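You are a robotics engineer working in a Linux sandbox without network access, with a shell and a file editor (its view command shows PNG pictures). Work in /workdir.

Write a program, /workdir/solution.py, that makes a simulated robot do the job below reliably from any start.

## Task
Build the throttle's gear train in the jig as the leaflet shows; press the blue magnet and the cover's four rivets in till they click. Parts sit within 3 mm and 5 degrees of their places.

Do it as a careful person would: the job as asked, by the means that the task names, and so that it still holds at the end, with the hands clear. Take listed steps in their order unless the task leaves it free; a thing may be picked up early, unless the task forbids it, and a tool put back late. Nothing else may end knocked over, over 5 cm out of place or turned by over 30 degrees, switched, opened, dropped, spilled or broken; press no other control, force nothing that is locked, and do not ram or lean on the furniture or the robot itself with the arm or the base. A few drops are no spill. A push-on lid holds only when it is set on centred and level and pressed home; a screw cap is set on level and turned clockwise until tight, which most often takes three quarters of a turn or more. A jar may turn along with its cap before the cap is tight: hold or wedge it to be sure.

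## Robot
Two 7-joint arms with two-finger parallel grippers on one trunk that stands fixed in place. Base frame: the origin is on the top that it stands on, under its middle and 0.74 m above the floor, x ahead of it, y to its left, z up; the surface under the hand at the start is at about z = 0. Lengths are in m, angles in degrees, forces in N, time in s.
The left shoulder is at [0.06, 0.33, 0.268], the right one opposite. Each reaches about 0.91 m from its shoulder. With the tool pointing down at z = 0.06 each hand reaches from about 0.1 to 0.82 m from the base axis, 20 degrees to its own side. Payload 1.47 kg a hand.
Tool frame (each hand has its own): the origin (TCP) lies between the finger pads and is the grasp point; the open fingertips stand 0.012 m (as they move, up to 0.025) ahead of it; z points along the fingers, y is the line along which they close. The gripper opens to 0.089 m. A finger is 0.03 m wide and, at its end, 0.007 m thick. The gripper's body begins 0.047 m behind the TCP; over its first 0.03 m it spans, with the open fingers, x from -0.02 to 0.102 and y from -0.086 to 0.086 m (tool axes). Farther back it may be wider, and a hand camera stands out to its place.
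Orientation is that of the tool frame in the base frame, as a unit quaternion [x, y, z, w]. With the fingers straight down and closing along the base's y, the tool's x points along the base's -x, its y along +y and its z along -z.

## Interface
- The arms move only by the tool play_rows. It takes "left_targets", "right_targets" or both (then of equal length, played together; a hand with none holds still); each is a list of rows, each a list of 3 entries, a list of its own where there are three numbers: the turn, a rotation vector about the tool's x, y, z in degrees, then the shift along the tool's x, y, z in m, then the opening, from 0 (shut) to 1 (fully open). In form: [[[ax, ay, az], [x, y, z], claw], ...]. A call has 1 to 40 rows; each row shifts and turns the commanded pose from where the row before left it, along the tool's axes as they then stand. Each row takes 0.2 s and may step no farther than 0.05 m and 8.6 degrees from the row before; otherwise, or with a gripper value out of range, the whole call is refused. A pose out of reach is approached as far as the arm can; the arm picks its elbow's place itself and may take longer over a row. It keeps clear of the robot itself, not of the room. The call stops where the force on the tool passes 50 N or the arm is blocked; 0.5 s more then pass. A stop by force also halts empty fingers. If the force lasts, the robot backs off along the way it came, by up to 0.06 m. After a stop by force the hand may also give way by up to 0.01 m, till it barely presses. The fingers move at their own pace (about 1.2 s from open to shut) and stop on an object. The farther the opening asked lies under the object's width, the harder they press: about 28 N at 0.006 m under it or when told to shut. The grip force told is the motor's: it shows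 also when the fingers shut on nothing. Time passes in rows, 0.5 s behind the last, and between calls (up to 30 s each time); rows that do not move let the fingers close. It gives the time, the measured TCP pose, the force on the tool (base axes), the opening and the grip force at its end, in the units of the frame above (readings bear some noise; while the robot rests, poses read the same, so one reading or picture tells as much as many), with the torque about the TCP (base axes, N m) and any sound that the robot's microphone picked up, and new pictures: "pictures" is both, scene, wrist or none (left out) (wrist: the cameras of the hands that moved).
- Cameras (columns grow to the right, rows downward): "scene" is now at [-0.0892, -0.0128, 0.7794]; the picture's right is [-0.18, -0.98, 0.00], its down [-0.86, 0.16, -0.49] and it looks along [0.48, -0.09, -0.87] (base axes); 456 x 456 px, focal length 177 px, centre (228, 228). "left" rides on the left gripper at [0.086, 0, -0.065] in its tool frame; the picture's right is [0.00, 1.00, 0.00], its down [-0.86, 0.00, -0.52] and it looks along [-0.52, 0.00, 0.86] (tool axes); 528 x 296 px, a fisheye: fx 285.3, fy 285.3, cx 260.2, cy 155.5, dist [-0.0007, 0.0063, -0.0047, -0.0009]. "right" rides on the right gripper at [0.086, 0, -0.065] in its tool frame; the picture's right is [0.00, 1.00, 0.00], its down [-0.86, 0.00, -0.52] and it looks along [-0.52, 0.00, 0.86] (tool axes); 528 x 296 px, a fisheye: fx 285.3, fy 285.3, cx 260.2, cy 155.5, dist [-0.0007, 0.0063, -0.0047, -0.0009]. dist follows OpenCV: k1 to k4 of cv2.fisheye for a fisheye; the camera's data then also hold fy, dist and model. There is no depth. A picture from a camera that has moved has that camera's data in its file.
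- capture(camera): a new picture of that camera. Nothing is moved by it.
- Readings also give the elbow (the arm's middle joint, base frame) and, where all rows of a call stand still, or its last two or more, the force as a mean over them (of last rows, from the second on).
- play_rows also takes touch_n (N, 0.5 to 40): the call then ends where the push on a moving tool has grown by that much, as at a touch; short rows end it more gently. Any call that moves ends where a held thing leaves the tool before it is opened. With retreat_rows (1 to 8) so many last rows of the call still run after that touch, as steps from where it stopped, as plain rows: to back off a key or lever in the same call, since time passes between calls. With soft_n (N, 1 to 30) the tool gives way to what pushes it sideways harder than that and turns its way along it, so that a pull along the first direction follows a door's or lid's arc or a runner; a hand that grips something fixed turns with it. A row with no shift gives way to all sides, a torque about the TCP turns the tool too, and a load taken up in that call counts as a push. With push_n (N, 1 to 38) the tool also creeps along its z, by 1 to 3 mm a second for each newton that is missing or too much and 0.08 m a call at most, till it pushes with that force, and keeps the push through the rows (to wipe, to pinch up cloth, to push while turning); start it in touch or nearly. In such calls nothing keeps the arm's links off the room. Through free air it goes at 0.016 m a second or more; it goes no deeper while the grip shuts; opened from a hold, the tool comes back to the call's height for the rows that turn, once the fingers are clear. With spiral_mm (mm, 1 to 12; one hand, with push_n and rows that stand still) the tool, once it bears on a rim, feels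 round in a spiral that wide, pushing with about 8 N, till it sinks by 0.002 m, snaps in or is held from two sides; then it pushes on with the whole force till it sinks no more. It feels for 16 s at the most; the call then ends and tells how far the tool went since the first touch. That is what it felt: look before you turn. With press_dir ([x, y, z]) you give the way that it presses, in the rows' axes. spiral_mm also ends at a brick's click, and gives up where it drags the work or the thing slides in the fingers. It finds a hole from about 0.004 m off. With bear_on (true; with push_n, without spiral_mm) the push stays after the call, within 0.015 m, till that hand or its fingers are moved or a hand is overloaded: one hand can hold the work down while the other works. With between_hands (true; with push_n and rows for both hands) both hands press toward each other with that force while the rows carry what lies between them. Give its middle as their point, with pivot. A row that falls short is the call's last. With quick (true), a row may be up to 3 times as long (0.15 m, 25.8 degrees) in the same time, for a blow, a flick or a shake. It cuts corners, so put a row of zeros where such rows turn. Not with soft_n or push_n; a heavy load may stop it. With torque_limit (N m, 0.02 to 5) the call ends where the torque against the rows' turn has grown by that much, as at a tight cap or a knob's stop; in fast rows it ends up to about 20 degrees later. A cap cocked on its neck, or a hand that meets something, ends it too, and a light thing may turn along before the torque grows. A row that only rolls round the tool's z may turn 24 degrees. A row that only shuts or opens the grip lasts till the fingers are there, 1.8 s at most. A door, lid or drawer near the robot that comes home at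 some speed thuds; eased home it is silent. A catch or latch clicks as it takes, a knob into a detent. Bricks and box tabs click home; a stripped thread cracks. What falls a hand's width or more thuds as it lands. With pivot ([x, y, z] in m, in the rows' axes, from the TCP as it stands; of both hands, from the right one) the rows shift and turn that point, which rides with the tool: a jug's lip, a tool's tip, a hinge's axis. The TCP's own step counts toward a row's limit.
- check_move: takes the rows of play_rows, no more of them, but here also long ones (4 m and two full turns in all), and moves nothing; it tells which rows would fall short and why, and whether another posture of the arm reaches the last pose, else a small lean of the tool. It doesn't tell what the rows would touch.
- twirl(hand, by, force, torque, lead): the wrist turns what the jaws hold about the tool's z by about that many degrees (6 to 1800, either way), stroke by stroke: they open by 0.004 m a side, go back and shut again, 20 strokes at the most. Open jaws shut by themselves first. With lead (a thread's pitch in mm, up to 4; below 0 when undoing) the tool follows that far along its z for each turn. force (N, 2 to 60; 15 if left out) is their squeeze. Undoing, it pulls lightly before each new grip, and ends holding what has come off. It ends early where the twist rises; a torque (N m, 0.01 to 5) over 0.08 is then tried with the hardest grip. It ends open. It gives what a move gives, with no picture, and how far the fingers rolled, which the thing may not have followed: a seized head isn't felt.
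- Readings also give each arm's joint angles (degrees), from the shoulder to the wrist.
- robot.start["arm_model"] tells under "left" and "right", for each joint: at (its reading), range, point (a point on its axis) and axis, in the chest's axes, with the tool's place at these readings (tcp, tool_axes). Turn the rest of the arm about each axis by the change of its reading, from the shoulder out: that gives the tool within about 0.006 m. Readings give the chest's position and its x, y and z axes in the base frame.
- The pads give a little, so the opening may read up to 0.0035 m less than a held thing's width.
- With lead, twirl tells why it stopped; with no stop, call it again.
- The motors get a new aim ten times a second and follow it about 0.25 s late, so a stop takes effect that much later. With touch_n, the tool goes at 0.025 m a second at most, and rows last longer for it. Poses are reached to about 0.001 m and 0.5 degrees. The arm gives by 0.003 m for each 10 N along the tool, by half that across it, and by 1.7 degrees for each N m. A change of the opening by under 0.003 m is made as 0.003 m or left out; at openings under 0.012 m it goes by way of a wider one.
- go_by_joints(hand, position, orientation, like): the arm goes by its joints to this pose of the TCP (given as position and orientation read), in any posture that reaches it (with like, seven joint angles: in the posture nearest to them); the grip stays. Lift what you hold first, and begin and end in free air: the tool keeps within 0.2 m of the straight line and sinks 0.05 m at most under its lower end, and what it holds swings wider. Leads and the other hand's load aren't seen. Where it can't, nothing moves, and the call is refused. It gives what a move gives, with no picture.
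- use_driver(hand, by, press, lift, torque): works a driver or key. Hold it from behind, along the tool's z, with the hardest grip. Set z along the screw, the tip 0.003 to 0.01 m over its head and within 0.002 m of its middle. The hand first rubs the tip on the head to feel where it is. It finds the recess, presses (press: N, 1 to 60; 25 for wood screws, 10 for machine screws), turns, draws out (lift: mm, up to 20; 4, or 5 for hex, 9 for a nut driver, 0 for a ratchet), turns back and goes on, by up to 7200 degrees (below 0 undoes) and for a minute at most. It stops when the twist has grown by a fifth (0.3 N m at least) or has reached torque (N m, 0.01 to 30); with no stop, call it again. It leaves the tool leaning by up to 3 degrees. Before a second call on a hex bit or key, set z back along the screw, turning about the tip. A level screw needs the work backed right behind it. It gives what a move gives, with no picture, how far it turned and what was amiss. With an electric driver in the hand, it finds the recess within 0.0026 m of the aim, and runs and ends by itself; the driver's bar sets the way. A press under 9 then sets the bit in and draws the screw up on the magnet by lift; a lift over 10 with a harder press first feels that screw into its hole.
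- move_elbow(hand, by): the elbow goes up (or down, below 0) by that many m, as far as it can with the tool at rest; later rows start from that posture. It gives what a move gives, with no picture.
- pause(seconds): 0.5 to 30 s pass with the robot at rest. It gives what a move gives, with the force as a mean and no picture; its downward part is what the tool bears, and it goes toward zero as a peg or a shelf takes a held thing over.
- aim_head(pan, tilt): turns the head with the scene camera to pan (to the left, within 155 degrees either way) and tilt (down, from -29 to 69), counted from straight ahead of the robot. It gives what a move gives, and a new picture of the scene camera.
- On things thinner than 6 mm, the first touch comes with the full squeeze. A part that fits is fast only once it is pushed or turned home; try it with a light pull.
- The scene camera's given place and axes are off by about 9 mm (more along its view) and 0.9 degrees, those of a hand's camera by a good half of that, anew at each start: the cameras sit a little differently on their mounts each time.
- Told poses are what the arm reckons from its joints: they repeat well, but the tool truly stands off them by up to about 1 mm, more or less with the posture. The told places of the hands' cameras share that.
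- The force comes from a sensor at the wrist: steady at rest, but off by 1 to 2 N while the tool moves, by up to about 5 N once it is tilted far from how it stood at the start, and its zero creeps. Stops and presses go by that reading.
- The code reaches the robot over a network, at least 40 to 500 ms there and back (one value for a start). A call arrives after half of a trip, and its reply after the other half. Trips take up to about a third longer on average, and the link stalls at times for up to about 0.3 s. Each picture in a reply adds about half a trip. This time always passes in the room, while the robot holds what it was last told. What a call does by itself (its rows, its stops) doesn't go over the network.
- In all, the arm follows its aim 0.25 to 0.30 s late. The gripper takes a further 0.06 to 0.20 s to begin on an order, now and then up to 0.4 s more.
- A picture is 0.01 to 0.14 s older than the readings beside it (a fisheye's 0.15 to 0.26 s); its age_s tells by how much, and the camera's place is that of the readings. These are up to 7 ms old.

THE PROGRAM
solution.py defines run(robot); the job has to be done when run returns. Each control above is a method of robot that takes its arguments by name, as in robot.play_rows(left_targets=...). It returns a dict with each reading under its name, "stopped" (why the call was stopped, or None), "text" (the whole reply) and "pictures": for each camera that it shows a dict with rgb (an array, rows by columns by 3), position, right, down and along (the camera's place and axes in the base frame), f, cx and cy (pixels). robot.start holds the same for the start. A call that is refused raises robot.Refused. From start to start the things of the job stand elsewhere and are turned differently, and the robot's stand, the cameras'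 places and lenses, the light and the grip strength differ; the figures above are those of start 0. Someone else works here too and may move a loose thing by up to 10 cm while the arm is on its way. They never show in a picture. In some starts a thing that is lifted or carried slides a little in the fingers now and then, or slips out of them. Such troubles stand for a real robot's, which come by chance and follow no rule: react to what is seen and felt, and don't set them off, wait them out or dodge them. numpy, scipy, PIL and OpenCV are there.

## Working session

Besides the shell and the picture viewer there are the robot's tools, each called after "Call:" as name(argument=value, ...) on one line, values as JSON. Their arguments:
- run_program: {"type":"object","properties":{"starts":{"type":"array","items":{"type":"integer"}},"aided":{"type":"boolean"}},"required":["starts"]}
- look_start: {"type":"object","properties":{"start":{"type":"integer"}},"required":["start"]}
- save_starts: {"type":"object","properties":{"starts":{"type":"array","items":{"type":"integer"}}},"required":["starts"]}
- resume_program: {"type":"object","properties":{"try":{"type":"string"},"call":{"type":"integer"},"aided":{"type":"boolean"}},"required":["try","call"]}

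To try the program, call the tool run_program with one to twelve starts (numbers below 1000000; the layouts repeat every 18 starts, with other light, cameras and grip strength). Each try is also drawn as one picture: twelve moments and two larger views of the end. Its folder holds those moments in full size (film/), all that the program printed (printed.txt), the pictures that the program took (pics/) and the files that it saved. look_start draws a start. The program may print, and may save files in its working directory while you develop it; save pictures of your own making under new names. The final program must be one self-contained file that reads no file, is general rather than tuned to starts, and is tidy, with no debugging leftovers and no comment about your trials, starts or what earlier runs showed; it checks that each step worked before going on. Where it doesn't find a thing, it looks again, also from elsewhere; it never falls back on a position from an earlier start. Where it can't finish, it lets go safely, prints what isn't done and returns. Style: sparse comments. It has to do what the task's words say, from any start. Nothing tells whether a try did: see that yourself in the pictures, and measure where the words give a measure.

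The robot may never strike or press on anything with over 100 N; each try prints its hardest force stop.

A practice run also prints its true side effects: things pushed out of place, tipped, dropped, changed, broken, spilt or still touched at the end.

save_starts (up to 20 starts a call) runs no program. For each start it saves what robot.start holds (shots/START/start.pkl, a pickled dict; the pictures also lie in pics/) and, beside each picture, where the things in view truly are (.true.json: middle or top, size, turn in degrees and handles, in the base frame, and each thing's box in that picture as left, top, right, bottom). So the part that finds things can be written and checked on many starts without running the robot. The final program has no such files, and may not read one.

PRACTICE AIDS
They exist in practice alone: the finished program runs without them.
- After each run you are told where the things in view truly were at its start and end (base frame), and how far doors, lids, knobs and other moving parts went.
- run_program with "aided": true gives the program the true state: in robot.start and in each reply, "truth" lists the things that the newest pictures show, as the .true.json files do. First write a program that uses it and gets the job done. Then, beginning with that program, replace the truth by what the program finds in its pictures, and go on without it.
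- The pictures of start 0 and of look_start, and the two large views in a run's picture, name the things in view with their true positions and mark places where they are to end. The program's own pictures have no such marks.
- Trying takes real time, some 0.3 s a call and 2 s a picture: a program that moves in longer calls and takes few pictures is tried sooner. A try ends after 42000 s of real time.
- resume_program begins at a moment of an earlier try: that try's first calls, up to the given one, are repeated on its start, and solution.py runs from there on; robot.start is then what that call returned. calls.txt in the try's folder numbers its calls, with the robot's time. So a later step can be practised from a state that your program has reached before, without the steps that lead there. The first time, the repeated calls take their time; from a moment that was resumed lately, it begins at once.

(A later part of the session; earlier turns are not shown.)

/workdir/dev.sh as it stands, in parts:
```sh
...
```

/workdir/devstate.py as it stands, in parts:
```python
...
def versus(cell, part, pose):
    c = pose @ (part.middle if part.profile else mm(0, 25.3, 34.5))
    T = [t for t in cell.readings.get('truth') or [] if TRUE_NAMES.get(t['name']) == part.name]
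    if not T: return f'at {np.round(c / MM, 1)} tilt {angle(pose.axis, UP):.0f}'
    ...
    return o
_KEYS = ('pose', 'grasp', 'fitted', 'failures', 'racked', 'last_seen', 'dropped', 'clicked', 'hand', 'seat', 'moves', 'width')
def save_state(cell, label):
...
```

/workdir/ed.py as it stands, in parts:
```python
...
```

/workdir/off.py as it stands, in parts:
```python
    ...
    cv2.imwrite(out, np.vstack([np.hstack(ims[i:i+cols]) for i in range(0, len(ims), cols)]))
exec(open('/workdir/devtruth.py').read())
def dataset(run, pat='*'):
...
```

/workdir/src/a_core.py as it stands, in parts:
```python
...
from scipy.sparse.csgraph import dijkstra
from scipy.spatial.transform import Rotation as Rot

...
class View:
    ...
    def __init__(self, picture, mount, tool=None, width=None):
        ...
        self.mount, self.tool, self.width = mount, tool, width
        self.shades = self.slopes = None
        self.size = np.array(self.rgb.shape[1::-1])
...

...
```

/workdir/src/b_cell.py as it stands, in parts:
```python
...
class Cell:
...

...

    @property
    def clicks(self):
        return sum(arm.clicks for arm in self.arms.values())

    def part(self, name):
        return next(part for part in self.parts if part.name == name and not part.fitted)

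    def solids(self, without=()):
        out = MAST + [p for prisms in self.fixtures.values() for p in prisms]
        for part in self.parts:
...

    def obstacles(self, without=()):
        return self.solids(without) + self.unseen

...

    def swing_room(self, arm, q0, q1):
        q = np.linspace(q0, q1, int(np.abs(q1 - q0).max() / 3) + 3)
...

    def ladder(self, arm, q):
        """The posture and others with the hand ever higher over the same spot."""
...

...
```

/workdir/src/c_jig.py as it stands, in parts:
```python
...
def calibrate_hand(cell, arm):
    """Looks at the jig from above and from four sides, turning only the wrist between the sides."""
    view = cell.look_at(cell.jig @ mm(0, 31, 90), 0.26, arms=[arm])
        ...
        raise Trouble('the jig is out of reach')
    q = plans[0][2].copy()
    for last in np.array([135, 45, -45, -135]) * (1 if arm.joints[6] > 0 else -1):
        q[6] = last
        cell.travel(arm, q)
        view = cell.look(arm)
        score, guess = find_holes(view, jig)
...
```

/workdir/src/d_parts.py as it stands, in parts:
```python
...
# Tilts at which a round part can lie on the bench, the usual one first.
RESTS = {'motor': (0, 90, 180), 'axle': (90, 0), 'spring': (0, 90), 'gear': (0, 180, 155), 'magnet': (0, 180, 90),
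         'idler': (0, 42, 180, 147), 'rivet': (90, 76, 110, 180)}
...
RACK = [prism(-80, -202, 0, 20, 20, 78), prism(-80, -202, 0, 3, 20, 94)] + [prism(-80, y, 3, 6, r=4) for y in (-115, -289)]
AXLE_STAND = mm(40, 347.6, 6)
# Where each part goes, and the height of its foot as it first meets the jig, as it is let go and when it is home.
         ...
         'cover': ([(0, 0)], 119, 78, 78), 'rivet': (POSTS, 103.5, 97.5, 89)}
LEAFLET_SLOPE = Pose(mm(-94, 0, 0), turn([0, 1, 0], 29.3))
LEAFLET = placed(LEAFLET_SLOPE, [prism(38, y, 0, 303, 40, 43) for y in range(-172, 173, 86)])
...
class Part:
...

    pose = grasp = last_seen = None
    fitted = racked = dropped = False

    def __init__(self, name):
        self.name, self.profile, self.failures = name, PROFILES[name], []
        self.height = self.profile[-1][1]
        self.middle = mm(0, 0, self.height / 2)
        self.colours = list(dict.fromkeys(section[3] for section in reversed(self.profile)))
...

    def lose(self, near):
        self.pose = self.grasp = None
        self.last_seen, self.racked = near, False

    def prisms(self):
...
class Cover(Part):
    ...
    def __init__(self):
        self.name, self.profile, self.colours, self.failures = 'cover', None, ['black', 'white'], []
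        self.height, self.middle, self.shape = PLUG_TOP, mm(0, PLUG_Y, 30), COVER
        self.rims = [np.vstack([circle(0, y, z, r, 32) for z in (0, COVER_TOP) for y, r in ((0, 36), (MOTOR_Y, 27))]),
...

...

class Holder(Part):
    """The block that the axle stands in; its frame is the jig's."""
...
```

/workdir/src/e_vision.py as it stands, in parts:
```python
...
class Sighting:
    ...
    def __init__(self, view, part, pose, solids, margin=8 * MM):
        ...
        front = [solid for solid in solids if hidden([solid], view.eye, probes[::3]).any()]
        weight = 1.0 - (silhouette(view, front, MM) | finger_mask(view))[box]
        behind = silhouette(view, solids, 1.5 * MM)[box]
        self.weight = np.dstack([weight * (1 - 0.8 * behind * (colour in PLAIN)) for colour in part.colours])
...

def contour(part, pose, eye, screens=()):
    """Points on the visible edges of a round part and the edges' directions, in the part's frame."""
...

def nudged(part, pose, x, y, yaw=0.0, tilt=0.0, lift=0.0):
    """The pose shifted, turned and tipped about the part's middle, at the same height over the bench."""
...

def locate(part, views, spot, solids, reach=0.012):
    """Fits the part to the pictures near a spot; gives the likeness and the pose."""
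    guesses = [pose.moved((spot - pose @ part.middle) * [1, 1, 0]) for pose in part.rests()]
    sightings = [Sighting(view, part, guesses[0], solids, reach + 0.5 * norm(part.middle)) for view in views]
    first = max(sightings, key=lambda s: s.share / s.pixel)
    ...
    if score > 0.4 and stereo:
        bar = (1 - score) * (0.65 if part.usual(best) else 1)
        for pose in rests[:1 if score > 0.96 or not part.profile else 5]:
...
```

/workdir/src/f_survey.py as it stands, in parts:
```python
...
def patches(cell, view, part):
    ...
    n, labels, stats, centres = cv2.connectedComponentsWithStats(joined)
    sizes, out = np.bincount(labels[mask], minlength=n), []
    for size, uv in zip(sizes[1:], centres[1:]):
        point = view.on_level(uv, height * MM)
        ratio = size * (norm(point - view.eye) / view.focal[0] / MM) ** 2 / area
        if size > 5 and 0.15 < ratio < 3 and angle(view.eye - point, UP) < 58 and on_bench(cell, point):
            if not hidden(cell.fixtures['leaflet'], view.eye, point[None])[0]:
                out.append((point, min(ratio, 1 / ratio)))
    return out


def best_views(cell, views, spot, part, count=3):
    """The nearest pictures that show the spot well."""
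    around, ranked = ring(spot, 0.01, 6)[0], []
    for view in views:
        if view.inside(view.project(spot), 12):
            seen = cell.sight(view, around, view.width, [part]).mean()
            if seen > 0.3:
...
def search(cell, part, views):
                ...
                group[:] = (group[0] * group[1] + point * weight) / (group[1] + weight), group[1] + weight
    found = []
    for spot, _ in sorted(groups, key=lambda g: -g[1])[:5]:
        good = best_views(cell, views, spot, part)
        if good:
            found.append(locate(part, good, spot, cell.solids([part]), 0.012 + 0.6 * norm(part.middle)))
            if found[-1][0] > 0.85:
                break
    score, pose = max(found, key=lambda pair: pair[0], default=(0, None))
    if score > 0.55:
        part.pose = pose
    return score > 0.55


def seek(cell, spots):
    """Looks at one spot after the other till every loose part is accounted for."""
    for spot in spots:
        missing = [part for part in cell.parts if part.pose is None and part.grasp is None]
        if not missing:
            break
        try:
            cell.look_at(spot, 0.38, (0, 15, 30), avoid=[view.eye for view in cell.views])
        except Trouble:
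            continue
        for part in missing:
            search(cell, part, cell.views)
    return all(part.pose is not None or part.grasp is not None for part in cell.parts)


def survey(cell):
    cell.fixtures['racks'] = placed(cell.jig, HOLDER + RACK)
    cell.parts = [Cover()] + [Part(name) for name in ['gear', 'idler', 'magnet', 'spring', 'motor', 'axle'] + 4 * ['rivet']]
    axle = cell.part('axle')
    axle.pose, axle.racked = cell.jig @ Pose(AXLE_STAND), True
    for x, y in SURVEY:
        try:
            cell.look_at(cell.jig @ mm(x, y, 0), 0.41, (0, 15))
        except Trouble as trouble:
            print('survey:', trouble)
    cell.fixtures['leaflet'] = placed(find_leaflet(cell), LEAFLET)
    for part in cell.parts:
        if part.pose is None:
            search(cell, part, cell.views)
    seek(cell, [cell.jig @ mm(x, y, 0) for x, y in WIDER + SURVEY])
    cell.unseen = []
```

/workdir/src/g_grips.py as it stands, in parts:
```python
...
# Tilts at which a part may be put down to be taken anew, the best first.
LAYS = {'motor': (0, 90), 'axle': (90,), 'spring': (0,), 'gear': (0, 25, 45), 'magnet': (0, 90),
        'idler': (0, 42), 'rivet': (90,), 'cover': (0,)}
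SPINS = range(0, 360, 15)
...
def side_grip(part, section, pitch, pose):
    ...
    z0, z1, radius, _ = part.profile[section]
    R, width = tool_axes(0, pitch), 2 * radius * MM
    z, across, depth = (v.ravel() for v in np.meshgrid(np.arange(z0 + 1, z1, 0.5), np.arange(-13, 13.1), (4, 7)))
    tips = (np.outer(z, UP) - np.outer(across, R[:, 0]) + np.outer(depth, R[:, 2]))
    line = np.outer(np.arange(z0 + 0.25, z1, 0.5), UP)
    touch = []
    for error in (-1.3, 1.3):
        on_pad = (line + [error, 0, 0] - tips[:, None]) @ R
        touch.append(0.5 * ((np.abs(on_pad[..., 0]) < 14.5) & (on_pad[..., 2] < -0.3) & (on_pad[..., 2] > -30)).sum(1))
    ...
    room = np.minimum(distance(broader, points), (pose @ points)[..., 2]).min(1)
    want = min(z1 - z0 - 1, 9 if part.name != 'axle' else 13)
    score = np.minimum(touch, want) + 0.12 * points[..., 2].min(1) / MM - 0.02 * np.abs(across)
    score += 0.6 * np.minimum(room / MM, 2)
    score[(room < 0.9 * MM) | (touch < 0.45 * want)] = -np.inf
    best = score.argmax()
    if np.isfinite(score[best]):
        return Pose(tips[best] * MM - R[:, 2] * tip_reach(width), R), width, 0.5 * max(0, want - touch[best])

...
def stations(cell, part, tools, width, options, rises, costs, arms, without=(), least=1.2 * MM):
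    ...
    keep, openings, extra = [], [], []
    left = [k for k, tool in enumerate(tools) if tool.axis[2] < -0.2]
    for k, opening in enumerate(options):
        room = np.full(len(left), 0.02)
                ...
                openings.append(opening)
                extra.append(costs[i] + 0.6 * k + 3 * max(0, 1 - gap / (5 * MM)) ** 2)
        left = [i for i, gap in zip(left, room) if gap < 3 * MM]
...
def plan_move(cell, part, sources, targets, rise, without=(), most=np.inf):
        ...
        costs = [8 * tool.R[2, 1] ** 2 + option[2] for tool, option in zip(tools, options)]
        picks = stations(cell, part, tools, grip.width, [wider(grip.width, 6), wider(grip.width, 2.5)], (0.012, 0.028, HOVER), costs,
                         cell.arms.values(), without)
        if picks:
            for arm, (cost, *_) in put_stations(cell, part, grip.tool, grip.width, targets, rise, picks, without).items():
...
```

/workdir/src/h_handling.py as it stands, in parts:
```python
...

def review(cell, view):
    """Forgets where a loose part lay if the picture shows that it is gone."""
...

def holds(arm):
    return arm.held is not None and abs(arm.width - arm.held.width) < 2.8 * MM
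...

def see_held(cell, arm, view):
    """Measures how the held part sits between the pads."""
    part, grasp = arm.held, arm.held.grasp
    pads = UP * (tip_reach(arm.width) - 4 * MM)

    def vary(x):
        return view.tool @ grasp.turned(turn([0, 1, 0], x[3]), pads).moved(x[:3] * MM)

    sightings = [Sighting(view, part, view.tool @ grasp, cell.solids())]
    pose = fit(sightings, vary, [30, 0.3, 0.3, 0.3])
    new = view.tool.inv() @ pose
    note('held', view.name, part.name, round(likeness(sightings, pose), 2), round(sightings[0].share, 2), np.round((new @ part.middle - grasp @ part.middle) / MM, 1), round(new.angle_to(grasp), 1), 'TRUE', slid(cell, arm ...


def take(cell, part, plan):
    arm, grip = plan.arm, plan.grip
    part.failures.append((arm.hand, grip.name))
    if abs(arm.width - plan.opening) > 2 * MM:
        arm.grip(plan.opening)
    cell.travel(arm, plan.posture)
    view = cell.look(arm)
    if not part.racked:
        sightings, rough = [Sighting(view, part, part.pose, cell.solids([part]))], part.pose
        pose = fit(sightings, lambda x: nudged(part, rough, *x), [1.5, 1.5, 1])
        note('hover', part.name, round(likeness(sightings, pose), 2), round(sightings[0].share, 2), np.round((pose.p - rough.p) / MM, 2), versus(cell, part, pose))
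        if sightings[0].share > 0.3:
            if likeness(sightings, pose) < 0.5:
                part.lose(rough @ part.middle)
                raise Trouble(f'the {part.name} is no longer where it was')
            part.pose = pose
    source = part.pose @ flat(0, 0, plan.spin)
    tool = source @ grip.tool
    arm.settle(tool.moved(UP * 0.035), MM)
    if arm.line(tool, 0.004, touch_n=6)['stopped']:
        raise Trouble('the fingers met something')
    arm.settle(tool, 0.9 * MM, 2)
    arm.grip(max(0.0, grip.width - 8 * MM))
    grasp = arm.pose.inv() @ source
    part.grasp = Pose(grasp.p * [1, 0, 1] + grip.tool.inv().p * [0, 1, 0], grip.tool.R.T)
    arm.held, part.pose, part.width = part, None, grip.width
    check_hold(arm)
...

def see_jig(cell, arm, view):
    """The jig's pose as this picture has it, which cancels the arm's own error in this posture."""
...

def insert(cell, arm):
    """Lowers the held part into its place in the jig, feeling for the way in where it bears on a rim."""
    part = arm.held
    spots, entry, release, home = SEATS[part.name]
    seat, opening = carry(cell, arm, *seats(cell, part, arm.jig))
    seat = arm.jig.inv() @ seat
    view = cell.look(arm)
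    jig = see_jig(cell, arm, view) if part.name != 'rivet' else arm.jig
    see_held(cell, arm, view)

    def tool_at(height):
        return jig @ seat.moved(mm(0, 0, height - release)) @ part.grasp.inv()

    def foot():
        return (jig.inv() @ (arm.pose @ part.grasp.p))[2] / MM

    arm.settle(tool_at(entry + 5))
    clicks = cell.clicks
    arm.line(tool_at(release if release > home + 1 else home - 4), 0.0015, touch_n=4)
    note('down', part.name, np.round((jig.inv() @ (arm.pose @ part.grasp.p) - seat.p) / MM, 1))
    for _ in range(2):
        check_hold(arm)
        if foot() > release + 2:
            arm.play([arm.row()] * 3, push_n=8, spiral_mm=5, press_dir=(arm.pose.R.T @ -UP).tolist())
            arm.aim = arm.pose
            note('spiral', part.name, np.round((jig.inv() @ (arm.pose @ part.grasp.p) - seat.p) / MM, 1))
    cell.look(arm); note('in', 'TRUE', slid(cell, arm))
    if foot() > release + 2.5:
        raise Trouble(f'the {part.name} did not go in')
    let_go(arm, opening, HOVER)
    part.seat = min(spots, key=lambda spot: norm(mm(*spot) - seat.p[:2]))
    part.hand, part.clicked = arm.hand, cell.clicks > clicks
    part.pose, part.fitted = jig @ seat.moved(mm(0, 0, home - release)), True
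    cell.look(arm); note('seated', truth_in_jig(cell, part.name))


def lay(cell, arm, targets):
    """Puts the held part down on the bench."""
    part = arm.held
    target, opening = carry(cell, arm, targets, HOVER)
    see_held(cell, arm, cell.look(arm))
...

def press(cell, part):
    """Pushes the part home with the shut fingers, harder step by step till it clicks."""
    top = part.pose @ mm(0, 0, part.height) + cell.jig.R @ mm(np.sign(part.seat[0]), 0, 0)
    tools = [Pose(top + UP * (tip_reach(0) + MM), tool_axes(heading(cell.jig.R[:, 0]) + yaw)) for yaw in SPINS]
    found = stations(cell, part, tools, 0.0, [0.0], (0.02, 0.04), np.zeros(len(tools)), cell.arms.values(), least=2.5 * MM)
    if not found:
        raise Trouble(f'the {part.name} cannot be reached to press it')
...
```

View /workdir/v/m.png

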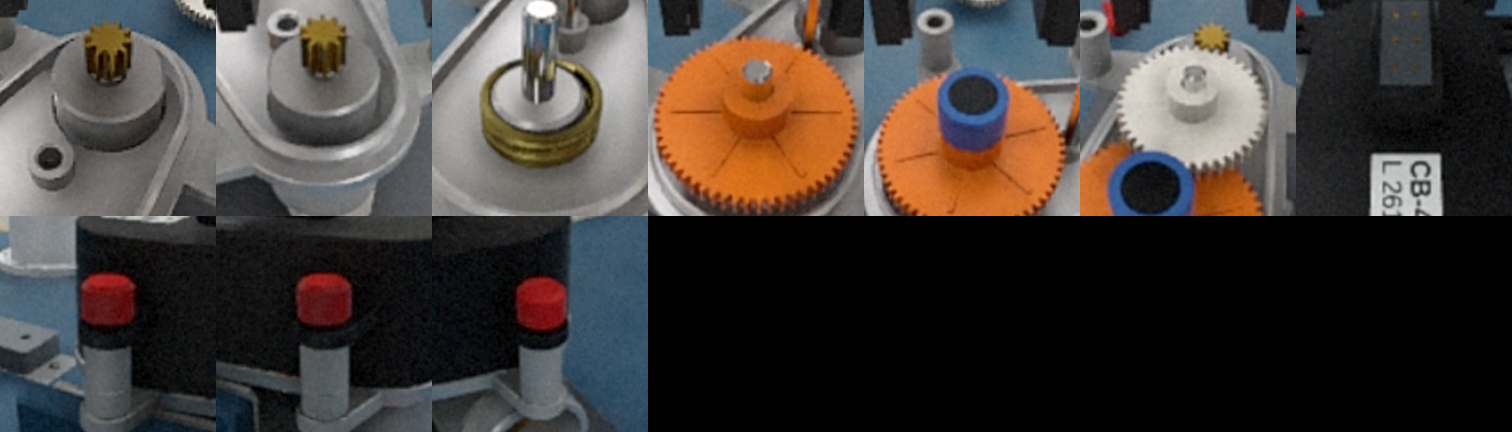

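```bash
cd /workdir && cat > /tmp/e1.py <<'E'
import sys; sys.path.insert(0,'/workdir')
from ed import *
# --- calibration: two views from the side
sub('c_jig.py', '''    q = plans[0][2].copy()
    for last in np.array([135, 45, -45, -135]) * (1 if arm.joints[6] > 0 else -1):
        q[6] = last
        cell.travel(arm, q)
''', '''    stops = [np.r_[plans[0][2][:6], last] for last in np.array([135, 45, -45, -135]) * np.copysign(1, arm.joints[6])]
    aside = [arm.chain.pose(stops[2]) @ Pose(mm(0, y, -20)) for y in (-120, 120)]
    q, strain = arm.chain.solve(aside, stops[2:3] * 2, 16)
    for q in stops + list(q[np.isfinite(strain)]):
        try:
            cell.travel(arm, q)
        except Trouble:
            continue
''')
sub('c_jig.py', '''"""Looks at the jig from above and from four sides, turning only the wrist between the sides."""''', '''"""Looks at the jig from above, with the wrist turned four ways, and from both sides."""''')
# --- cell: room of the load
between('b_cell.py', '    def swing_room', '    def ladder', '''    def tool_room(self, arm, poses):
        """The least distance of the gripper and what it holds from the things around, for each pose."""
        room = self.hand_room(poses, arm.width)
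        if arm.held:
            outline = arm.held.grasp @ arm.held.outline()
            points = np.array([pose @ outline for pose in poses])
            room = np.minimum(room, np.minimum(distance(self.solids(), points), points[..., 2]).min(1))
        return room

    def swing_room(self, arm, q0, q1):
        q = np.linspace(q0, q1, int(np.abs(q1 - q0).max() / 3) + 3)
        poses = [Pose(p, R) for p, R in zip(*arm.chain.forward(q)[:2])]
        return np.minimum(self.tool_room(arm, poses), self.arm_room(arm, q) + 0.01)

''')
sub('b_cell.py', '''        return next(part for part in self.parts if part.name == name and not part.fitted)
''', '''        """A part of that kind that is still to be fitted, if possible one whose place is known."""
        return min((part for part in self.parts if part.name == name and not part.fitted), key=lambda part: part.missing)
''')
# --- parts
between('d_parts.py', 'class Holder', None, '')
sub('d_parts.py', "AXLE_STAND = mm(40, 347.6, 6)", "AXLE_STAND, HOLDER_TOP = mm(41, 347.5, 6), 20")
sub('d_parts.py', '''    pose = grasp = last_seen = None
    fitted = racked = dropped = False

    def __init__(self, name):
        self.name, self.profile, self.failures = name, PROFILES[name], []
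''', '''    pose = grasp = last_seen = None
    fitted = racked = dropped = sought = False
    failures = decoys = ()

    def __init__(self, name):
        self.name, self.profile = name, PROFILES[name]
''')
sub('d_parts.py', '''    def lose(self, near):
        self.pose = self.grasp = None
        self.last_seen, self.racked = near, False
''', '''    @property
    def missing(self):
        return self.pose is None and self.grasp is None

    def lose(self, near):
        self.pose = self.grasp = None
        self.fitted = self.racked = self.sought = False
        self.last_seen = near
''')
sub('d_parts.py', '''        self.name, self.profile, self.colours, self.failures = 'cover', None, ['black', 'white'], []
''', '''        self.name, self.profile, self.colours = 'cover', None, ['black', 'white']
''')
# --- grips
sub('g_grips.py', "'idler': (0, 42), ", "'idler': (0, 42, 60, 75), ")
sub('g_grips.py', "want = min(z1 - z0 - 1, 9 if part.name != 'axle' else 13)", "want = min(z1 - z0 - 1, 9 if part.name != 'axle' else 21)")
sub('g_grips.py', "(touch < 0.45 * want)]", "(touch < min(0.45 * want, 4))]")
sub('g_grips.py', "width, 0.5 * max(0, want - touch[best])", "width, 4 * max(0, 1 - touch[best] / want)")
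sub('g_grips.py', '''        picks = stations(cell, part, tools, grip.width, [wider(grip.width, 6), wider(grip.width, 2.5)], (0.012, 0.028, HOVER), costs,
                         cell.arms.values(), without)
''', '''        picks = stations(cell, part, tools, grip.width, [wider(grip.width, 6), wider(grip.width, 2.5)],
                         (0.012, 0.028, HOVER), costs, cell.arms.values(), without)
''')
E
python3 /tmp/e1.py; cat > t15.py <<'E'
from off import *
p=make('axle')
for pose in (Pose(mm(0,0,6)), Pose(mm(0,0,3),turn([0,1,0],90))):
    print([(g.name,round(float(g.cost),1),(g.tool@(UP*0.025)/MM).round(1).tolist()) for g in grips(p,pose)][:12])
E
python3 t15.py
```

```text
[((6, 0), 0.0, [0.0, 0.0, 24.4]), ((6, 1), 1.4, [-12.5, 0.0, 27.4]), ((6, 1), 1.4, [12.5, 0.0, 27.4]), ((6, 2), 1.9, [-11.4, 0.0, 30.3]), ((6, 2), 1.9, [11.4, 0.0, 30.3]), ((6, 3), 2.8, [-10.7, 0.0, 33.6]), ((6, 3), 2.8, [10.7, 0.0, 33.6]), ((6, 4), 4.1, [-8.2, 0.0, 35.9]), ((6, 4), 4.1, [8.2, 0.0, 35.9]), ((6, 5), 5.7, [-6.1, 0.0, 38.3]), ((6, 5), 5.7, [6.1, 0.0, 38.3])]
[((46, 6), 14.0, [3.0, 0.0, 23.0]), ((46, 6), 14.0, [3.0, 0.0, 23.0]), ((46, 6), 15.1, [3.0, -11.0, 23.0]), ((46, 6), 15.1, [3.0, 11.0, 23.0]), ((46, 6), 15.1, [3.0, 11.0, 23.0]), ((46, 6), 15.1, [3.0, -11.0, 23.0])]
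```

```bash
cd /workdir && cat > /tmp/e2.py <<'E'
import sys; sys.path.insert(0,'/workdir')
from ed import *
sub('g_grips.py', "np.arange(-13, 13.1), (4, 7)))", "np.arange(-13, 13.1), depths))")
sub('g_grips.py', "    R, width = tool_axes(0, pitch), 2 * radius * MM\n", "    R, width = tool_axes(0, pitch), 2 * radius * MM\n    depths = (4, 7) if radius > 5 else (1.6, 4, 7)\n")
sub('g_grips.py', "    for error in (-1.3, 1.3):\n", "    for error in np.array([-1, 1]) * (0.5 + 0.8 * abs(pose.axis[2])):\n")
sub('g_grips.py', "    left = [k for k, tool in enumerate(tools) if tool.axis[2] < -0.2]\n", "    left = [k for k, tool in enumerate(tools) if tool.axis[2] < 0.05]\n")
sub('g_grips.py', "extra.append(costs[i] + 0.6 * k + 3 * max(0, 1 - gap / (5 * MM)) ** 2)", "extra.append(costs[i] + 0.6 * k + 3 * max(0, 1 - gap / (5 * MM)) ** 2 + 4 * (tools[i].axis[2] > -0.2))")
# --- survey
between('f_survey.py', '    for size, uv in zip(sizes[1:], centres[1:]):', 'def best_views', '''    for size, uv in zip(sizes[1:], centres[1:]):
        if size <= 5:
            continue
        ray = view.on_level(uv, np.arange(130, -1, -2)[:, None] * MM)
        floors = [0.0] + list(ray[distance(supports, ray) < 0, 2][:1])
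        for floor in floors:
            point = view.on_level(uv, floor + height * MM)
            ratio = size * (norm(point - view.eye) / view.focal[0] / MM) ** 2 / area
            if 0.15 < ratio < 3 and angle(view.eye - point, UP) < 58 and on_bench(cell, point):
                if not hidden(cell.fixtures['leaflet'], view.eye, point[None])[0]:
                    out.append((point, min(ratio, 1 / ratio)))
    return out


''')
sub('f_survey.py', '''    sizes, out = np.bincount(labels[mask], minlength=n), []
''', '''    sizes, out = np.bincount(labels[mask], minlength=n), []
    supports = cell.solids([other for other in cell.parts if not other.fitted])
''')
E
python3 /tmp/e2.py; python3 t15.py; grep -n "on_level" src/*.py
```

```text
[((6, 0), 0.0, [0.0, 0.0, 24.8]), ((6, 1), 1.4, [-12.5, 0.0, 27.4]), ((6, 1), 1.4, [12.5, 0.0, 27.4]), ((6, 2), 1.9, [-11.4, 0.0, 30.3]), ((6, 2), 1.9, [11.4, 0.0, 30.3]), ((6, 3), 2.8, [-10.7, 0.0, 33.6]), ((6, 3), 2.8, [10.7, 0.0, 33.6]), ((6, 4), 4.1, [-8.2, 0.0, 35.9]), ((6, 4), 4.1, [8.2, 0.0, 35.9]), ((6, 5), 5.7, [-6.1, 0.0, 38.3]), ((6, 5), 5.7, [6.1, 0.0, 38.3])]
[((6, 6), 4.4, [-1.8, 0.0, 39.5]), ((6, 6), 4.4, [1.8, 0.0, 39.5]), ((6, 5), 6.7, [1.7, 0.0, 31.5]), ((6, 5), 6.7, [-1.7, 0.0, 31.5]), ((6, 7), 7.7, [1.7, 0.0, 56.0]), ((6, 7), 7.7, [-1.7, 0.0, 56.0]), ((46, 6), 14.0, [3.0, 0.0, 23.0]), ((46, 6), 14.0, [3.0, 0.0, 23.0]), ((46, 6), 15.1, [3.0, -11.0, 23.0]), ((46, 6), 15.1, [3.0, 11.0, 23.0]), ((46, 6), 15.1, [3.0, 11.0, 23.0]), ((46, 6), 15.1, [3.0, -11.0, 23.0])]
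src/a_core.py:187:    def on_level(self, uv, z):
src/e_vision.py:120:        shift = self.view.on_level(self.view.project(middle) + [column - k, row - k], middle[2]) - middle
src/f_survey.py:48:        ray = view.on_level(uv, np.arange(130, -1, -2)[:, None] * MM)
src/f_survey.py:51:            point = view.on_level(uv, floor + height * MM)
```

```bash
cd /workdir && cat > /tmp/e3.py <<'E'
import sys; sys.path.insert(0,'/workdir')
from ed import *
sub('a_core.py', "from scipy.spatial.transform", "from scipy.spatial import cKDTree\nfrom scipy.spatial.transform")
sub('e_vision.py', '''        weight = 1.0 - (silhouette(view, front, MM) | finger_mask(view))[box]
''', '''        covered = silhouette(view, front, MM)[box]
        if part.lowest(pose) > 8 * MM and covered.any():
            near = outline[~hidden(placed(pose, part.shape), view.eye, outline)]
            pixels = np.argwhere(covered)[:, ::-1] + self.low
            depth = np.linalg.norm(near - view.eye, axis=1)[cKDTree(view.project(near)).query(pixels)[1]]
            covered[covered] = hidden(front, view.eye, view.eye + view.rays(pixels) * (depth[:, None] - 2 * MM))
        weight = 1.0 - (covered | finger_mask(view)[box])
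''')
sub('e_vision.py', '''def locate(part, views, spot, solids, reach=0.012):
    """Fits the part to the pictures near a spot; gives the likeness and the pose."""
    guesses = [pose.moved((spot - pose @ part.middle) * [1, 1, 0]) for pose in part.rests()]
''', '''def locate(part, views, spot, solids, reach=0.012, floor=0.0):
    """Fits the part to the pictures near a spot; gives the likeness and the pose."""
    guesses = [pose.moved((spot - pose @ part.middle) * [1, 1, 0] + UP * floor) for pose in part.rests()]
''')
sub('e_vision.py', "(0.65 if part.usual(best) else 1)", "(0.65 if part.usual(best) and not floor else 1)")
between('e_vision.py', 'def contour', 'def nudged', '')
sub('a_core.py', "self.shades = self.slopes = None", "self.shades = None")
between('f_survey.py', '    found = []\n', 'def survey', '''    found = []
    for spot, _ in sorted(groups, key=lambda g: -g[1])[:5]:
        good = best_views(cell, views, spot, part)
        if good:
            floor = max(0.0, round(spot[2] - SIGNS[part.name][1] * MM, 3))
            score, pose = locate(part, good, spot, cell.solids([part]), 0.012 + 0.6 * norm(part.middle), floor)
            found.append((score - 0.25 * sum(norm(pose @ part.middle - p) < 0.02 for p in part.decoys), pose))
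            if found[-1][0] > 0.85:
                break
    score, pose = max(found, key=lambda pair: pair[0], default=(0, None))
    if score > 0.55:
        part.pose = pose


def review(cell, view):
    """Follows a loose part that has been shoved, and forgets the place of one that is gone."""
    for part in cell.parts:
        if part.pose is None or part.fitted or part.racked:
            continue
        middle, reach = part.pose @ part.middle, np.abs(part.outline()[:, 0]).max()
        if norm(middle - view.eye) < 0.45 and angle(view.eye - middle, UP) < 55:
            sighting = Sighting(view, part, part.pose, cell.solids([part]), reach + 3 * MM)
            if sighting.share > 0.6 and view.inside(view.project(middle), 20):
                pose = sighting.slide(part.pose, reach)[1]
                score = likeness([sighting], pose)
                if score < 0.35:
                    print(f'the {part.name} is no longer where it was')
                    part.lose(middle)
                elif score > 0.7 and norm(pose.p - part.pose.p) > 8 * MM:
                    note('shoved', part.name, round(score, 2), np.round((pose.p - part.pose.p) / MM), versus(cell, part, pose))
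                    part.pose = pose


def seek(cell, spots, wanted):
    """Looks at one spot after the other till the wanted parts are found."""
    for spot in spots:
        if not any(part.missing for part in wanted):
            break
        try:
            review(cell, cell.look_at(spot, 0.38, (0, 15, 30), avoid=[view.eye for view in cell.views]))
        except Trouble:
            continue
        for part in cell.parts:
            if part.missing:
                search(cell, part, cell.views)
    for part in wanted:
        part.sought = True


def find_lost(cell, needed):
    """Looks once for each part that has gone missing, and again for the one that is needed now."""
    needed.sought = False
    for part in cell.parts:
        if part.missing and not part.sought:
            near = [part.last_seen * [1, 1, 0] + mm(x, y, 0) for x, y in ((0, 0), (0, 0), (-90, 0), (90, 0))
                    if part.last_seen is not None]
            cell.views = []
            seek(cell, near + [cell.jig @ mm(x, y, 0) for x, y in SURVEY + WIDER], [part])
    if needed.missing:
        needed.decoys = ()
        raise Trouble(f'the {needed.name} is nowhere to be seen')


''')
sub('f_survey.py', "for x, y in WIDER + SURVEY])", "for x, y in WIDER + SURVEY], cell.parts)")
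between('h_handling.py', 'def review', 'def holds', '''def see_racked(axle, view, near, reach):
    """Finds the dark gap between the axle and its holder; a hole that is dark all through is empty."""
    out = ring((0, 0, 0), 1, 32)[1]
    front = out[out @ unit((view.eye - near) * [1, 1, 0]) > -0.2]
    spots = plane_grid(flat(*near[:2], z=HOLDER_TOP * MM), reach, reach, 0.25 * MM).reshape(-1, 1, 3)
    inner, gap, outer = (view.sample(view.light, spots + front * r * MM).mean(1) for r in (1.2, 3.4, 5.2))
    score = 0.3 * inner + 0.7 * outer - gap
    k = score.argmax()
    note('racked', round(score[k], 2), round(inner[k] - outer[k], 2), versus(None, axle, flat(*spots[k, 0, :2], z=AXLE_STAND[2])))
    if score[k] > 0.12 and inner[k] > outer[k] - 0.9:
        axle.pose, axle.racked = flat(*spots[k, 0, :2], z=AXLE_STAND[2]), True
    elif axle.racked:
        axle.lose(near)


def inspect(cell, part):
    """Measures a loose part from close by and from two sides."""
    for _ in range(3):
        if part.name == 'axle' and (part.racked or part.missing):
            stand = cell.jig @ AXLE_STAND
            see_racked(part, cell.look_at(stand + UP * 0.014, 0.17, (31, 22, 40), without=[part]), stand, 0.011)
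        find_lost(cell, part)
        if part.racked:
            return
        spot, away = part.pose @ part.middle, 0.17 if part.profile else 0.22
        views = [cell.look_at(spot, away, (0, 20, 35), without=[part])]
        views.append(cell.look_at(spot, away, (40, 25, 52, 10), avoid=[views[0].eye], without=[part]))
        solids, floor = cell.solids([part]), part.lowest(part.pose)
        score, pose = locate(part, views, spot, solids, floor=floor * (distance(cell.supports(), spot[None])[0] < 0.03 and floor > 8 * MM))
        sightings = [Sighting(view, part, pose, solids) for view in views]
        score = min([score] + [likeness([s], pose) for s in sightings if s.share > 0.4])
        note('inspect', part.name, round(score, 2), versus(cell, part, pose))
        if score > 0.55:
            part.pose = levelled(pose) if part.profile else pose
            review(cell, views[-1])
            if not any(other.missing and not other.sought for other in cell.parts) and not part.missing:
                return
        else:
            part.lose(spot)
            part.decoys += (spot,)
    raise Trouble(f'the {part.name} could not be measured')


''')
sub('f_survey.py', "supports = cell.solids([other for other in cell.parts if not other.fitted])", "supports = cell.supports()")
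sub('b_cell.py', '''    def obstacles(self''', '''    def supports(self):
        return self.solids([part for part in self.parts if not part.fitted])

    def obstacles(self''')
between('h_handling.py', 'def see_held', 'def see_jig', '''def see_held(cell, arm, view):
    """Measures how far the part has slid between the pads, mostly along the ways that were down."""
    part, grasp = arm.held, arm.held.grasp
    pads = UP * (tip_reach(arm.width) - 4 * MM)
    ways = np.array([part.down, view.tool.R.T @ -UP, [1, 0, 0]]) * [1, 0, 1]
    tipped = angle(*ways[:2]) > 25
    ways *= [[1], [tipped], [0]]

    def vary(x):
        return view.tool @ grasp.turned(turn([0, 1, 0], x[2] * tipped), pads).moved(x[:2] @ ways[:2] * MM)

    sightings = [Sighting(view, part, view.tool @ grasp, cell.solids(), 0.016)]
    start = max(([k * a, k * b, 0] for k in (0, 3, 6, 10) for a, b in ((1, 0), (0, 1))),
                key=lambda x: likeness(sightings, vary(x)) - 0.003 * sum(x))
    pose = fit(sightings, lambda x: vary(start + x), [3, 3, 1])
    new, score = view.tool.inv() @ pose, likeness(sightings, pose)
    shift = new @ part.middle - grasp @ part.middle
    note('held', view.name, part.name, round(score, 2), round(sightings[0].share, 2), np.round(shift / MM, 1), round(new.angle_to(grasp), 1), 'TRUE', slid(cell, arm))
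    if part.name != 'axle' and score > 0.7 and (tipped or norm(shift) > 2 * MM):
        part.grasp = new


def see_loose(cell, part, view, spreads):
    """Checks that the part still lies where it was measured, and measures it anew from the hand's posture."""
    sighting, rough = Sighting(view, part, part.pose, cell.solids([part]), 0.012), part.pose
    pose = fit([sighting], lambda x: nudged(part, rough, *x), spreads)
    score = likeness([sighting], pose)
    note('hover', part.name, round(score, 2), round(sighting.share, 2), np.round((pose.p - rough.p) / MM, 2), versus(cell, part, pose))
    if sighting.share > 0.3:
        if score < 0.5:
            part.lose(rough @ part.middle)
        else:
            part.pose = pose


def lift(cell, arm, straight):
    """Lifts what the hand has taken, aslant where something hangs over it."""
    start, best = arm.aim, (-np.inf, None)
    for side in [np.zeros(3)] + ([] if straight else list(ring((0, 0, 0), 0.045, 12)[0])):
        shifts = np.linspace(UP * 0.01, side + UP * HOVER, 6)
        room = cell.tool_room(arm, [start.moved(shift) for shift in shifts])
        score = 2 * min(room[1:].min(), 4 * MM) + min(room[-1], 8 * MM) + 2 * MM * (not side.any())
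        if score > best[0]:
            q, strain = arm.chain.solve([start.moved(shifts[-1])], [arm.joints], 16)
            if not side.any() or np.isfinite(strain[0]) and cell.arm_room(arm, q)[0] > 0:
                best = (score, side)
    if best[1].any():
        note('aslant', np.round(best[1] / MM))
        arm.line(start.moved(UP * 0.01), 0.005)
    arm.line(start.moved(best[1] + UP * HOVER), 0.01)


def take(cell, part, plan):
    arm, grip, spot = plan.arm, plan.grip, part.pose @ part.middle
    part.failures += ((arm.hand, grip.name),)
    if abs(arm.width - plan.opening) > 2 * MM:
        arm.grip(plan.opening)
    cell.travel(arm, plan.posture)
    if part.racked:
        see_racked(part, cell.look(arm), spot, 0.005)
    else:
        see_loose(cell, part, cell.look(arm), [1.5, 1.5, 1])
    if part.missing:
        part.failures = part.failures[:-1]
        raise Trouble(f'the {part.name} is no longer where it was')
    source = part.pose @ flat(0, 0, plan.spin)
    tool = source @ grip.tool
    arm.settle(tool.moved(UP * 0.035), MM)
    if arm.line(tool, 0.004, touch_n=6)['stopped']:
        raise Trouble('the fingers met something')
    arm.settle(tool, 0.9 * MM if grip.width > 0.01 else 0.4 * MM, 2)
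    arm.grip(max(0.0, grip.width - 8 * MM))
    grasp = arm.pose.inv() @ source
    part.grasp = Pose(grasp.p * [1, 0, 1] + grip.tool.inv().p * [0, 1, 0], grip.tool.R.T)
    arm.held, part.pose, part.width, part.down = part, None, grip.width, tool.R.T @ -UP
    check_hold(arm)
    see_gripped(cell, arm)
    lift(cell, arm, part.racked)
    part.racked = False
    check_hold(arm)
    part.failures = part.failures[:-1]


def see_gripped(cell, arm):
    """Measures where along the pads the part lies; one that is far off is left where it is."""
    part, view = arm.held, cell.look(arm)
    believed = view.tool @ part.grasp
    along = unit(np.cross(view.tool.R[:, 1], UP))
    sightings = [Sighting(view, part, believed, cell.solids(), 0.018)]
    start = max(range(-15, 16, 3), key=lambda x: likeness(sightings, believed.moved(along * x * MM)) - 0.003 * abs(x))
    pose = fit(sightings, lambda x: believed.moved(along * (start + x[0]) * MM), [30])
    off, score = (pose.p - believed.p) @ along, likeness(sightings, pose)
    note('gripped', view.name, part.name, round(score, 2), round(sightings[0].share, 2), np.round(view.tool.R.T @ along * off / MM, 1), 'TRUE', slid(cell, arm))
    if part.name != 'axle' and score > 0.7 and abs(off) > 2.5 * MM:
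        part.grasp = view.tool.inv() @ pose
        if abs(off) > 5 * MM:
            let_go(arm, wider(part.width, 4), HOVER)
            raise Trouble(f'the {part.name} was not gripped as meant')


''')
between('h_handling.py', 'def insert', 'def lay', '''def insert(cell, arm):
    """Lowers the held part into its place in the jig, feeling for the way in where it bears on a rim."""
    part = arm.held
    spots, entry, release, home = SEATS[part.name]
    seat, opening = carry(cell, arm, *seats(cell, part, arm.jig))
    seat = arm.jig.inv() @ seat

    def tool_at(height):
        return jig @ seat.moved(mm(0, 0, height - release)) @ part.grasp.inv()

    def foot():
        return (jig.inv() @ (arm.pose @ part.grasp.p))[2] / MM

    for _ in range(2):
        view = cell.look(arm)
        jig = see_jig(cell, arm, view) if part.name != 'rivet' else arm.jig
        see_held(cell, arm, view)
        arm.settle(tool_at(entry + (5 if part.name != 'axle' else 12)))
        clicks = cell.clicks
        arm.line(tool_at(release if release > home + 1 else home - 6), 0.0015, touch_n=4)
        note('down', part.name, np.round((jig.inv() @ (arm.pose @ part.grasp.p) - seat.p) / MM, 1))
        for _ in range(2):
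            check_hold(arm)
            before = foot()
            if before > release + 2:
                arm.play([arm.row()] * 3, push_n=8, spiral_mm=5, press_dir=(arm.pose.R.T @ -UP).tolist())
                arm.aim = arm.pose
                note('spiral', part.name, np.round((jig.inv() @ (arm.pose @ part.grasp.p) - seat.p) / MM, 1))
            if entry - 5 > before > foot() - 1 > before - 2:
                break
        cell.look(arm); note('in', 'TRUE', slid(cell, arm))
        check_hold(arm)
        if foot() < max(release + 2.5, entry - 5):
            break
        arm.line(arm.aim.moved(UP * (entry + 14 - foot()) * MM), 0.005)
    else:
        raise Trouble(f'the {part.name} did not go in')
    let_go(arm, opening, HOVER)
    part.seat = min(spots, key=lambda spot: norm(mm(*spot) - seat.p[:2]))
    part.hand, part.clicked = arm.hand, cell.clicks > clicks
    part.pose, part.fitted = jig @ seat.moved(mm(0, 0, home - release)), True
    see_seated(cell, part, cell.look(arm))


def see_seated(cell, part, view):
    """Checks in the picture that the part is down in its place."""
    home = part.pose
    sightings = [Sighting(view, part, home, cell.solids([part]), 0.014)]
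    pose = fit(sightings, lambda x: home.moved(UP * x[0] * MM), [30])
    high, score = (pose.p - home.p)[2], likeness(sightings, pose)
    note('seated', part.name, round(score, 2), round(sightings[0].share, 2), round(high / MM, 1), truth_in_jig(cell, part.name))


''')
between('h_handling.py', 'def press', None, '''def press(cell, part):
    """Feels that the part stands in its place; a snap fit is pushed on, harder step by step till it clicks."""
    top = part.pose @ mm(0, 0, part.height) + cell.jig.R @ mm(np.sign(part.seat[0]), 0, 0)
    tools = [Pose(top + UP * (tip_reach(0) + MM), tool_axes(heading(cell.jig.R[:, 0]) + yaw)) for yaw in SPINS]
    found = stations(cell, part, tools, 0.0, [0.0], (0.02, 0.04), np.zeros(len(tools)), cell.arms.values(), least=2.5 * MM)
    if not found:
        raise Trouble(f'the {part.name} cannot be reached to press it')
    arm = min(found, key=lambda arm: found[arm][0] + (arm.hand != part.hand))
    _, k, posture, _ = found[arm]
    arm.grip(0)
    cell.travel(arm, posture)
    arm.settle(tools[k].moved(UP * 0.018), MM)
    rest, clicks = arm.force, cell.clicks
    arm.line(tools[k].moved(-UP * 0.006), 0.0015, touch_n=4)
    high = (arm.pose.p - tools[k].p)[2] + MM
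    note('press touch', np.round((arm.pose.p - tools[k].p) / MM + UP, 1))
    there = -3 * MM < high < 12 * MM
    for _ in range(20 if there and part.name in SNAPS else 0):
        push = arm.force - rest
        if cell.clicks > clicks or push[2] > (10 if part.clicked else 44) or norm(arm.force) > 46:
            break
        if arm.line(arm.aim.moved(MM * (push * [0.3, 0.3, 0] - 2.5 * UP)))['stopped']:
            break
    note('press end', np.round((arm.pose.p - tools[k].p) / MM + UP, 1), arm.force - rest, cell.clicks - clicks)
    arm.line(tools[k].moved(UP * 0.04), 0.01)
    cell.look(arm); note('pressed', truth_in_jig(cell, part.name))
    part.clicked |= cell.clicks > clicks
    if not there:
        part.lose(top)
        raise Trouble(f'the {part.name} is not standing in its place')
    if part.name in SNAPS and not part.clicked:
        raise Trouble(f'the {part.name} did not click')
''')
sub('d_parts.py', "LEAFLET_SLOPE =", "SNAPS = ('magnet', 'rivet')\nLEAFLET_SLOPE =")
sub('i_job.py', "if name in ('magnet', 'rivet'):", "if name in SNAPS or name == 'axle':")
sub('i_job.py', "if other is not part and not other.fitted]\n", "if other is not part and not other.fitted and not other.missing]\n")
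sub('/workdir/devtruth.py', "T = [t for t in cell.readings.get('truth') or []", "T = [t for t in _CELL[0].readings.get('truth') or []") if False else None
E
python3 /tmp/e3.py; sed -i 's/versus(None, axle/versus(CELL[0], axle/' src/h_handling.py; cat >> devtruth.py <<'E'
CELL = [None]
_cinit = Cell.__init__
def _cell_init(self, robot): _cinit(self, robot); CELL[0] = self
Cell.__init__ = _cell_init
E
sed -i "s/'moves', 'width')/'width', 'down', 'sought', 'decoys')/" devstate.py; ./dev.sh; cat t3.py | head -40
```

```text
from off import *
import time
ims = []
for run in RUNS:
    cal, views = dataset(run, '*close'); cell = true_cell(run, cal)
    for p in sorted(cell.parts, key=lambda p: p.name):
        vs = [v for v in views if norm(v.project(p.c) - v.centre) < 25]
        if not vs or p.name == 'axle' or (sys.argv[1:] and p.name not in sys.argv): continue
        t0 = time.time()
        score, pose = locate(p, vs[:2], p.c + mm(4, -3, 0), cell.solids([p]))
        c = pose @ (p.middle if p.profile else mm(0, 25.3, 34.5))
        ax = pose.axis if p.profile else -pose.R[:, 1]
        print(run[-3:], f'{p.name:7}', len(vs), vs[0].hand[0], f'{score:.3f}', (c - p.c)*1e3, f'tilt {angle(pose.axis, UP):.0f}/{p.t["tilt"]} yaw {(heading(ax) - p.t["yaw"] + 180) % 360 - 180:.1f} {time.time()-t0:.1f}s')
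        h = 95 if p.name == 'cover' else 60 if p.name in ('gear', 'motor', 'idler') else 36
        ims.append(zoom(vs[-1], p.c, h, 80/h, [pose @ p.outline()], gamma=0.7))
grid(ims, 10)
```

```bash
cd /workdir && cat > /tmp/e4.py <<'E'
import sys; sys.path.insert(0,'/workdir')
from ed import *
sub('h_handling.py', '''    ways = np.array([part.down, view.tool.R.T @ -UP, [1, 0, 0]]) * [1, 0, 1]
    tipped = angle(*ways[:2]) > 25
    ways *= [[1], [tipped], [0]]
''', '''    ways = unit(np.array([part.down, view.tool.R.T @ -UP]) * [1, 0, 1])
    tipped = angle(*ways) > 25
    ways[1] *= tipped
''')
sub('h_handling.py', "x[:2] @ ways[:2] * MM", "x[:2] @ ways * MM")
sub('h_handling.py', '''    start = max(([k * a, k * b, 0] for k in (0, 3, 6, 10) for a, b in ((1, 0), (0, 1))),
''', '''    start = max((k * way for k in (0, 3, 6, 10) for way in np.eye(3)[:2]),
''')
sub('g_grips.py', "'axle': (90,),", "'axle': (90, 0),")
sub('i_job.py', '''                lay(cell, arm, free_places(cell, arm.held, LAYS[arm.held.name][0]))
''', '''                lay(cell, arm, [(pose, cost + 20 * k) for k, tilt in enumerate(LAYS[arm.held.name])
                                for pose, cost in free_places(cell, arm.held, tilt)])
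''')
E
python3 /tmp/e4.py; ./dev.sh; python3 sm.py 022 | cut -c1-150 | head -60
```

```text
== 022_start0
179 # magnet: the magnet did not click
   end 302
== 022_start1
47 # looking: no free way for the arm
     (x3)
120 # relay idler 0 left (14, 0) 0.7 (array([0.45, 0.03, 0.  ]), np.float64(1.3))
203 # magnet: the magnet is not between the fingers
205 # looking: no free way for the arm
     (x105)
205 # magnet: a part is nowhere to be seen
294 # relay rivet 90 left (14, 7) 7.7 (array([0.23, 0.09, 0.01]), np.float64(5.9))
357 # relay rivet 90 left (14, 6) 7.5 (array([0.23, 0.09, 0.01]), np.float64(5.8))
361 # rivet: no free way for the arm
368 # relay rivet 90 right (14, 7) 7.2 (array([0.46, 0.02, 0.01]), np.float64(5.7))
432 # rivet: no place to look from
   end 446
== 022_start2
185 # magnet: the magnet did not click
   end 304
== 022_start3
95 # spring: no place to look from
   end 109
== 022_start4
94 # spring: the spring is not between the fingers
131 # relay idler 0 left (14, 0) 1.0 (array([0.21, 0.03, 0.  ]), np.float64(1.4))
219 # magnet: the magnet did not click
   end 341
== 022_start5
86 # spring: no place to look from
   end 100
```

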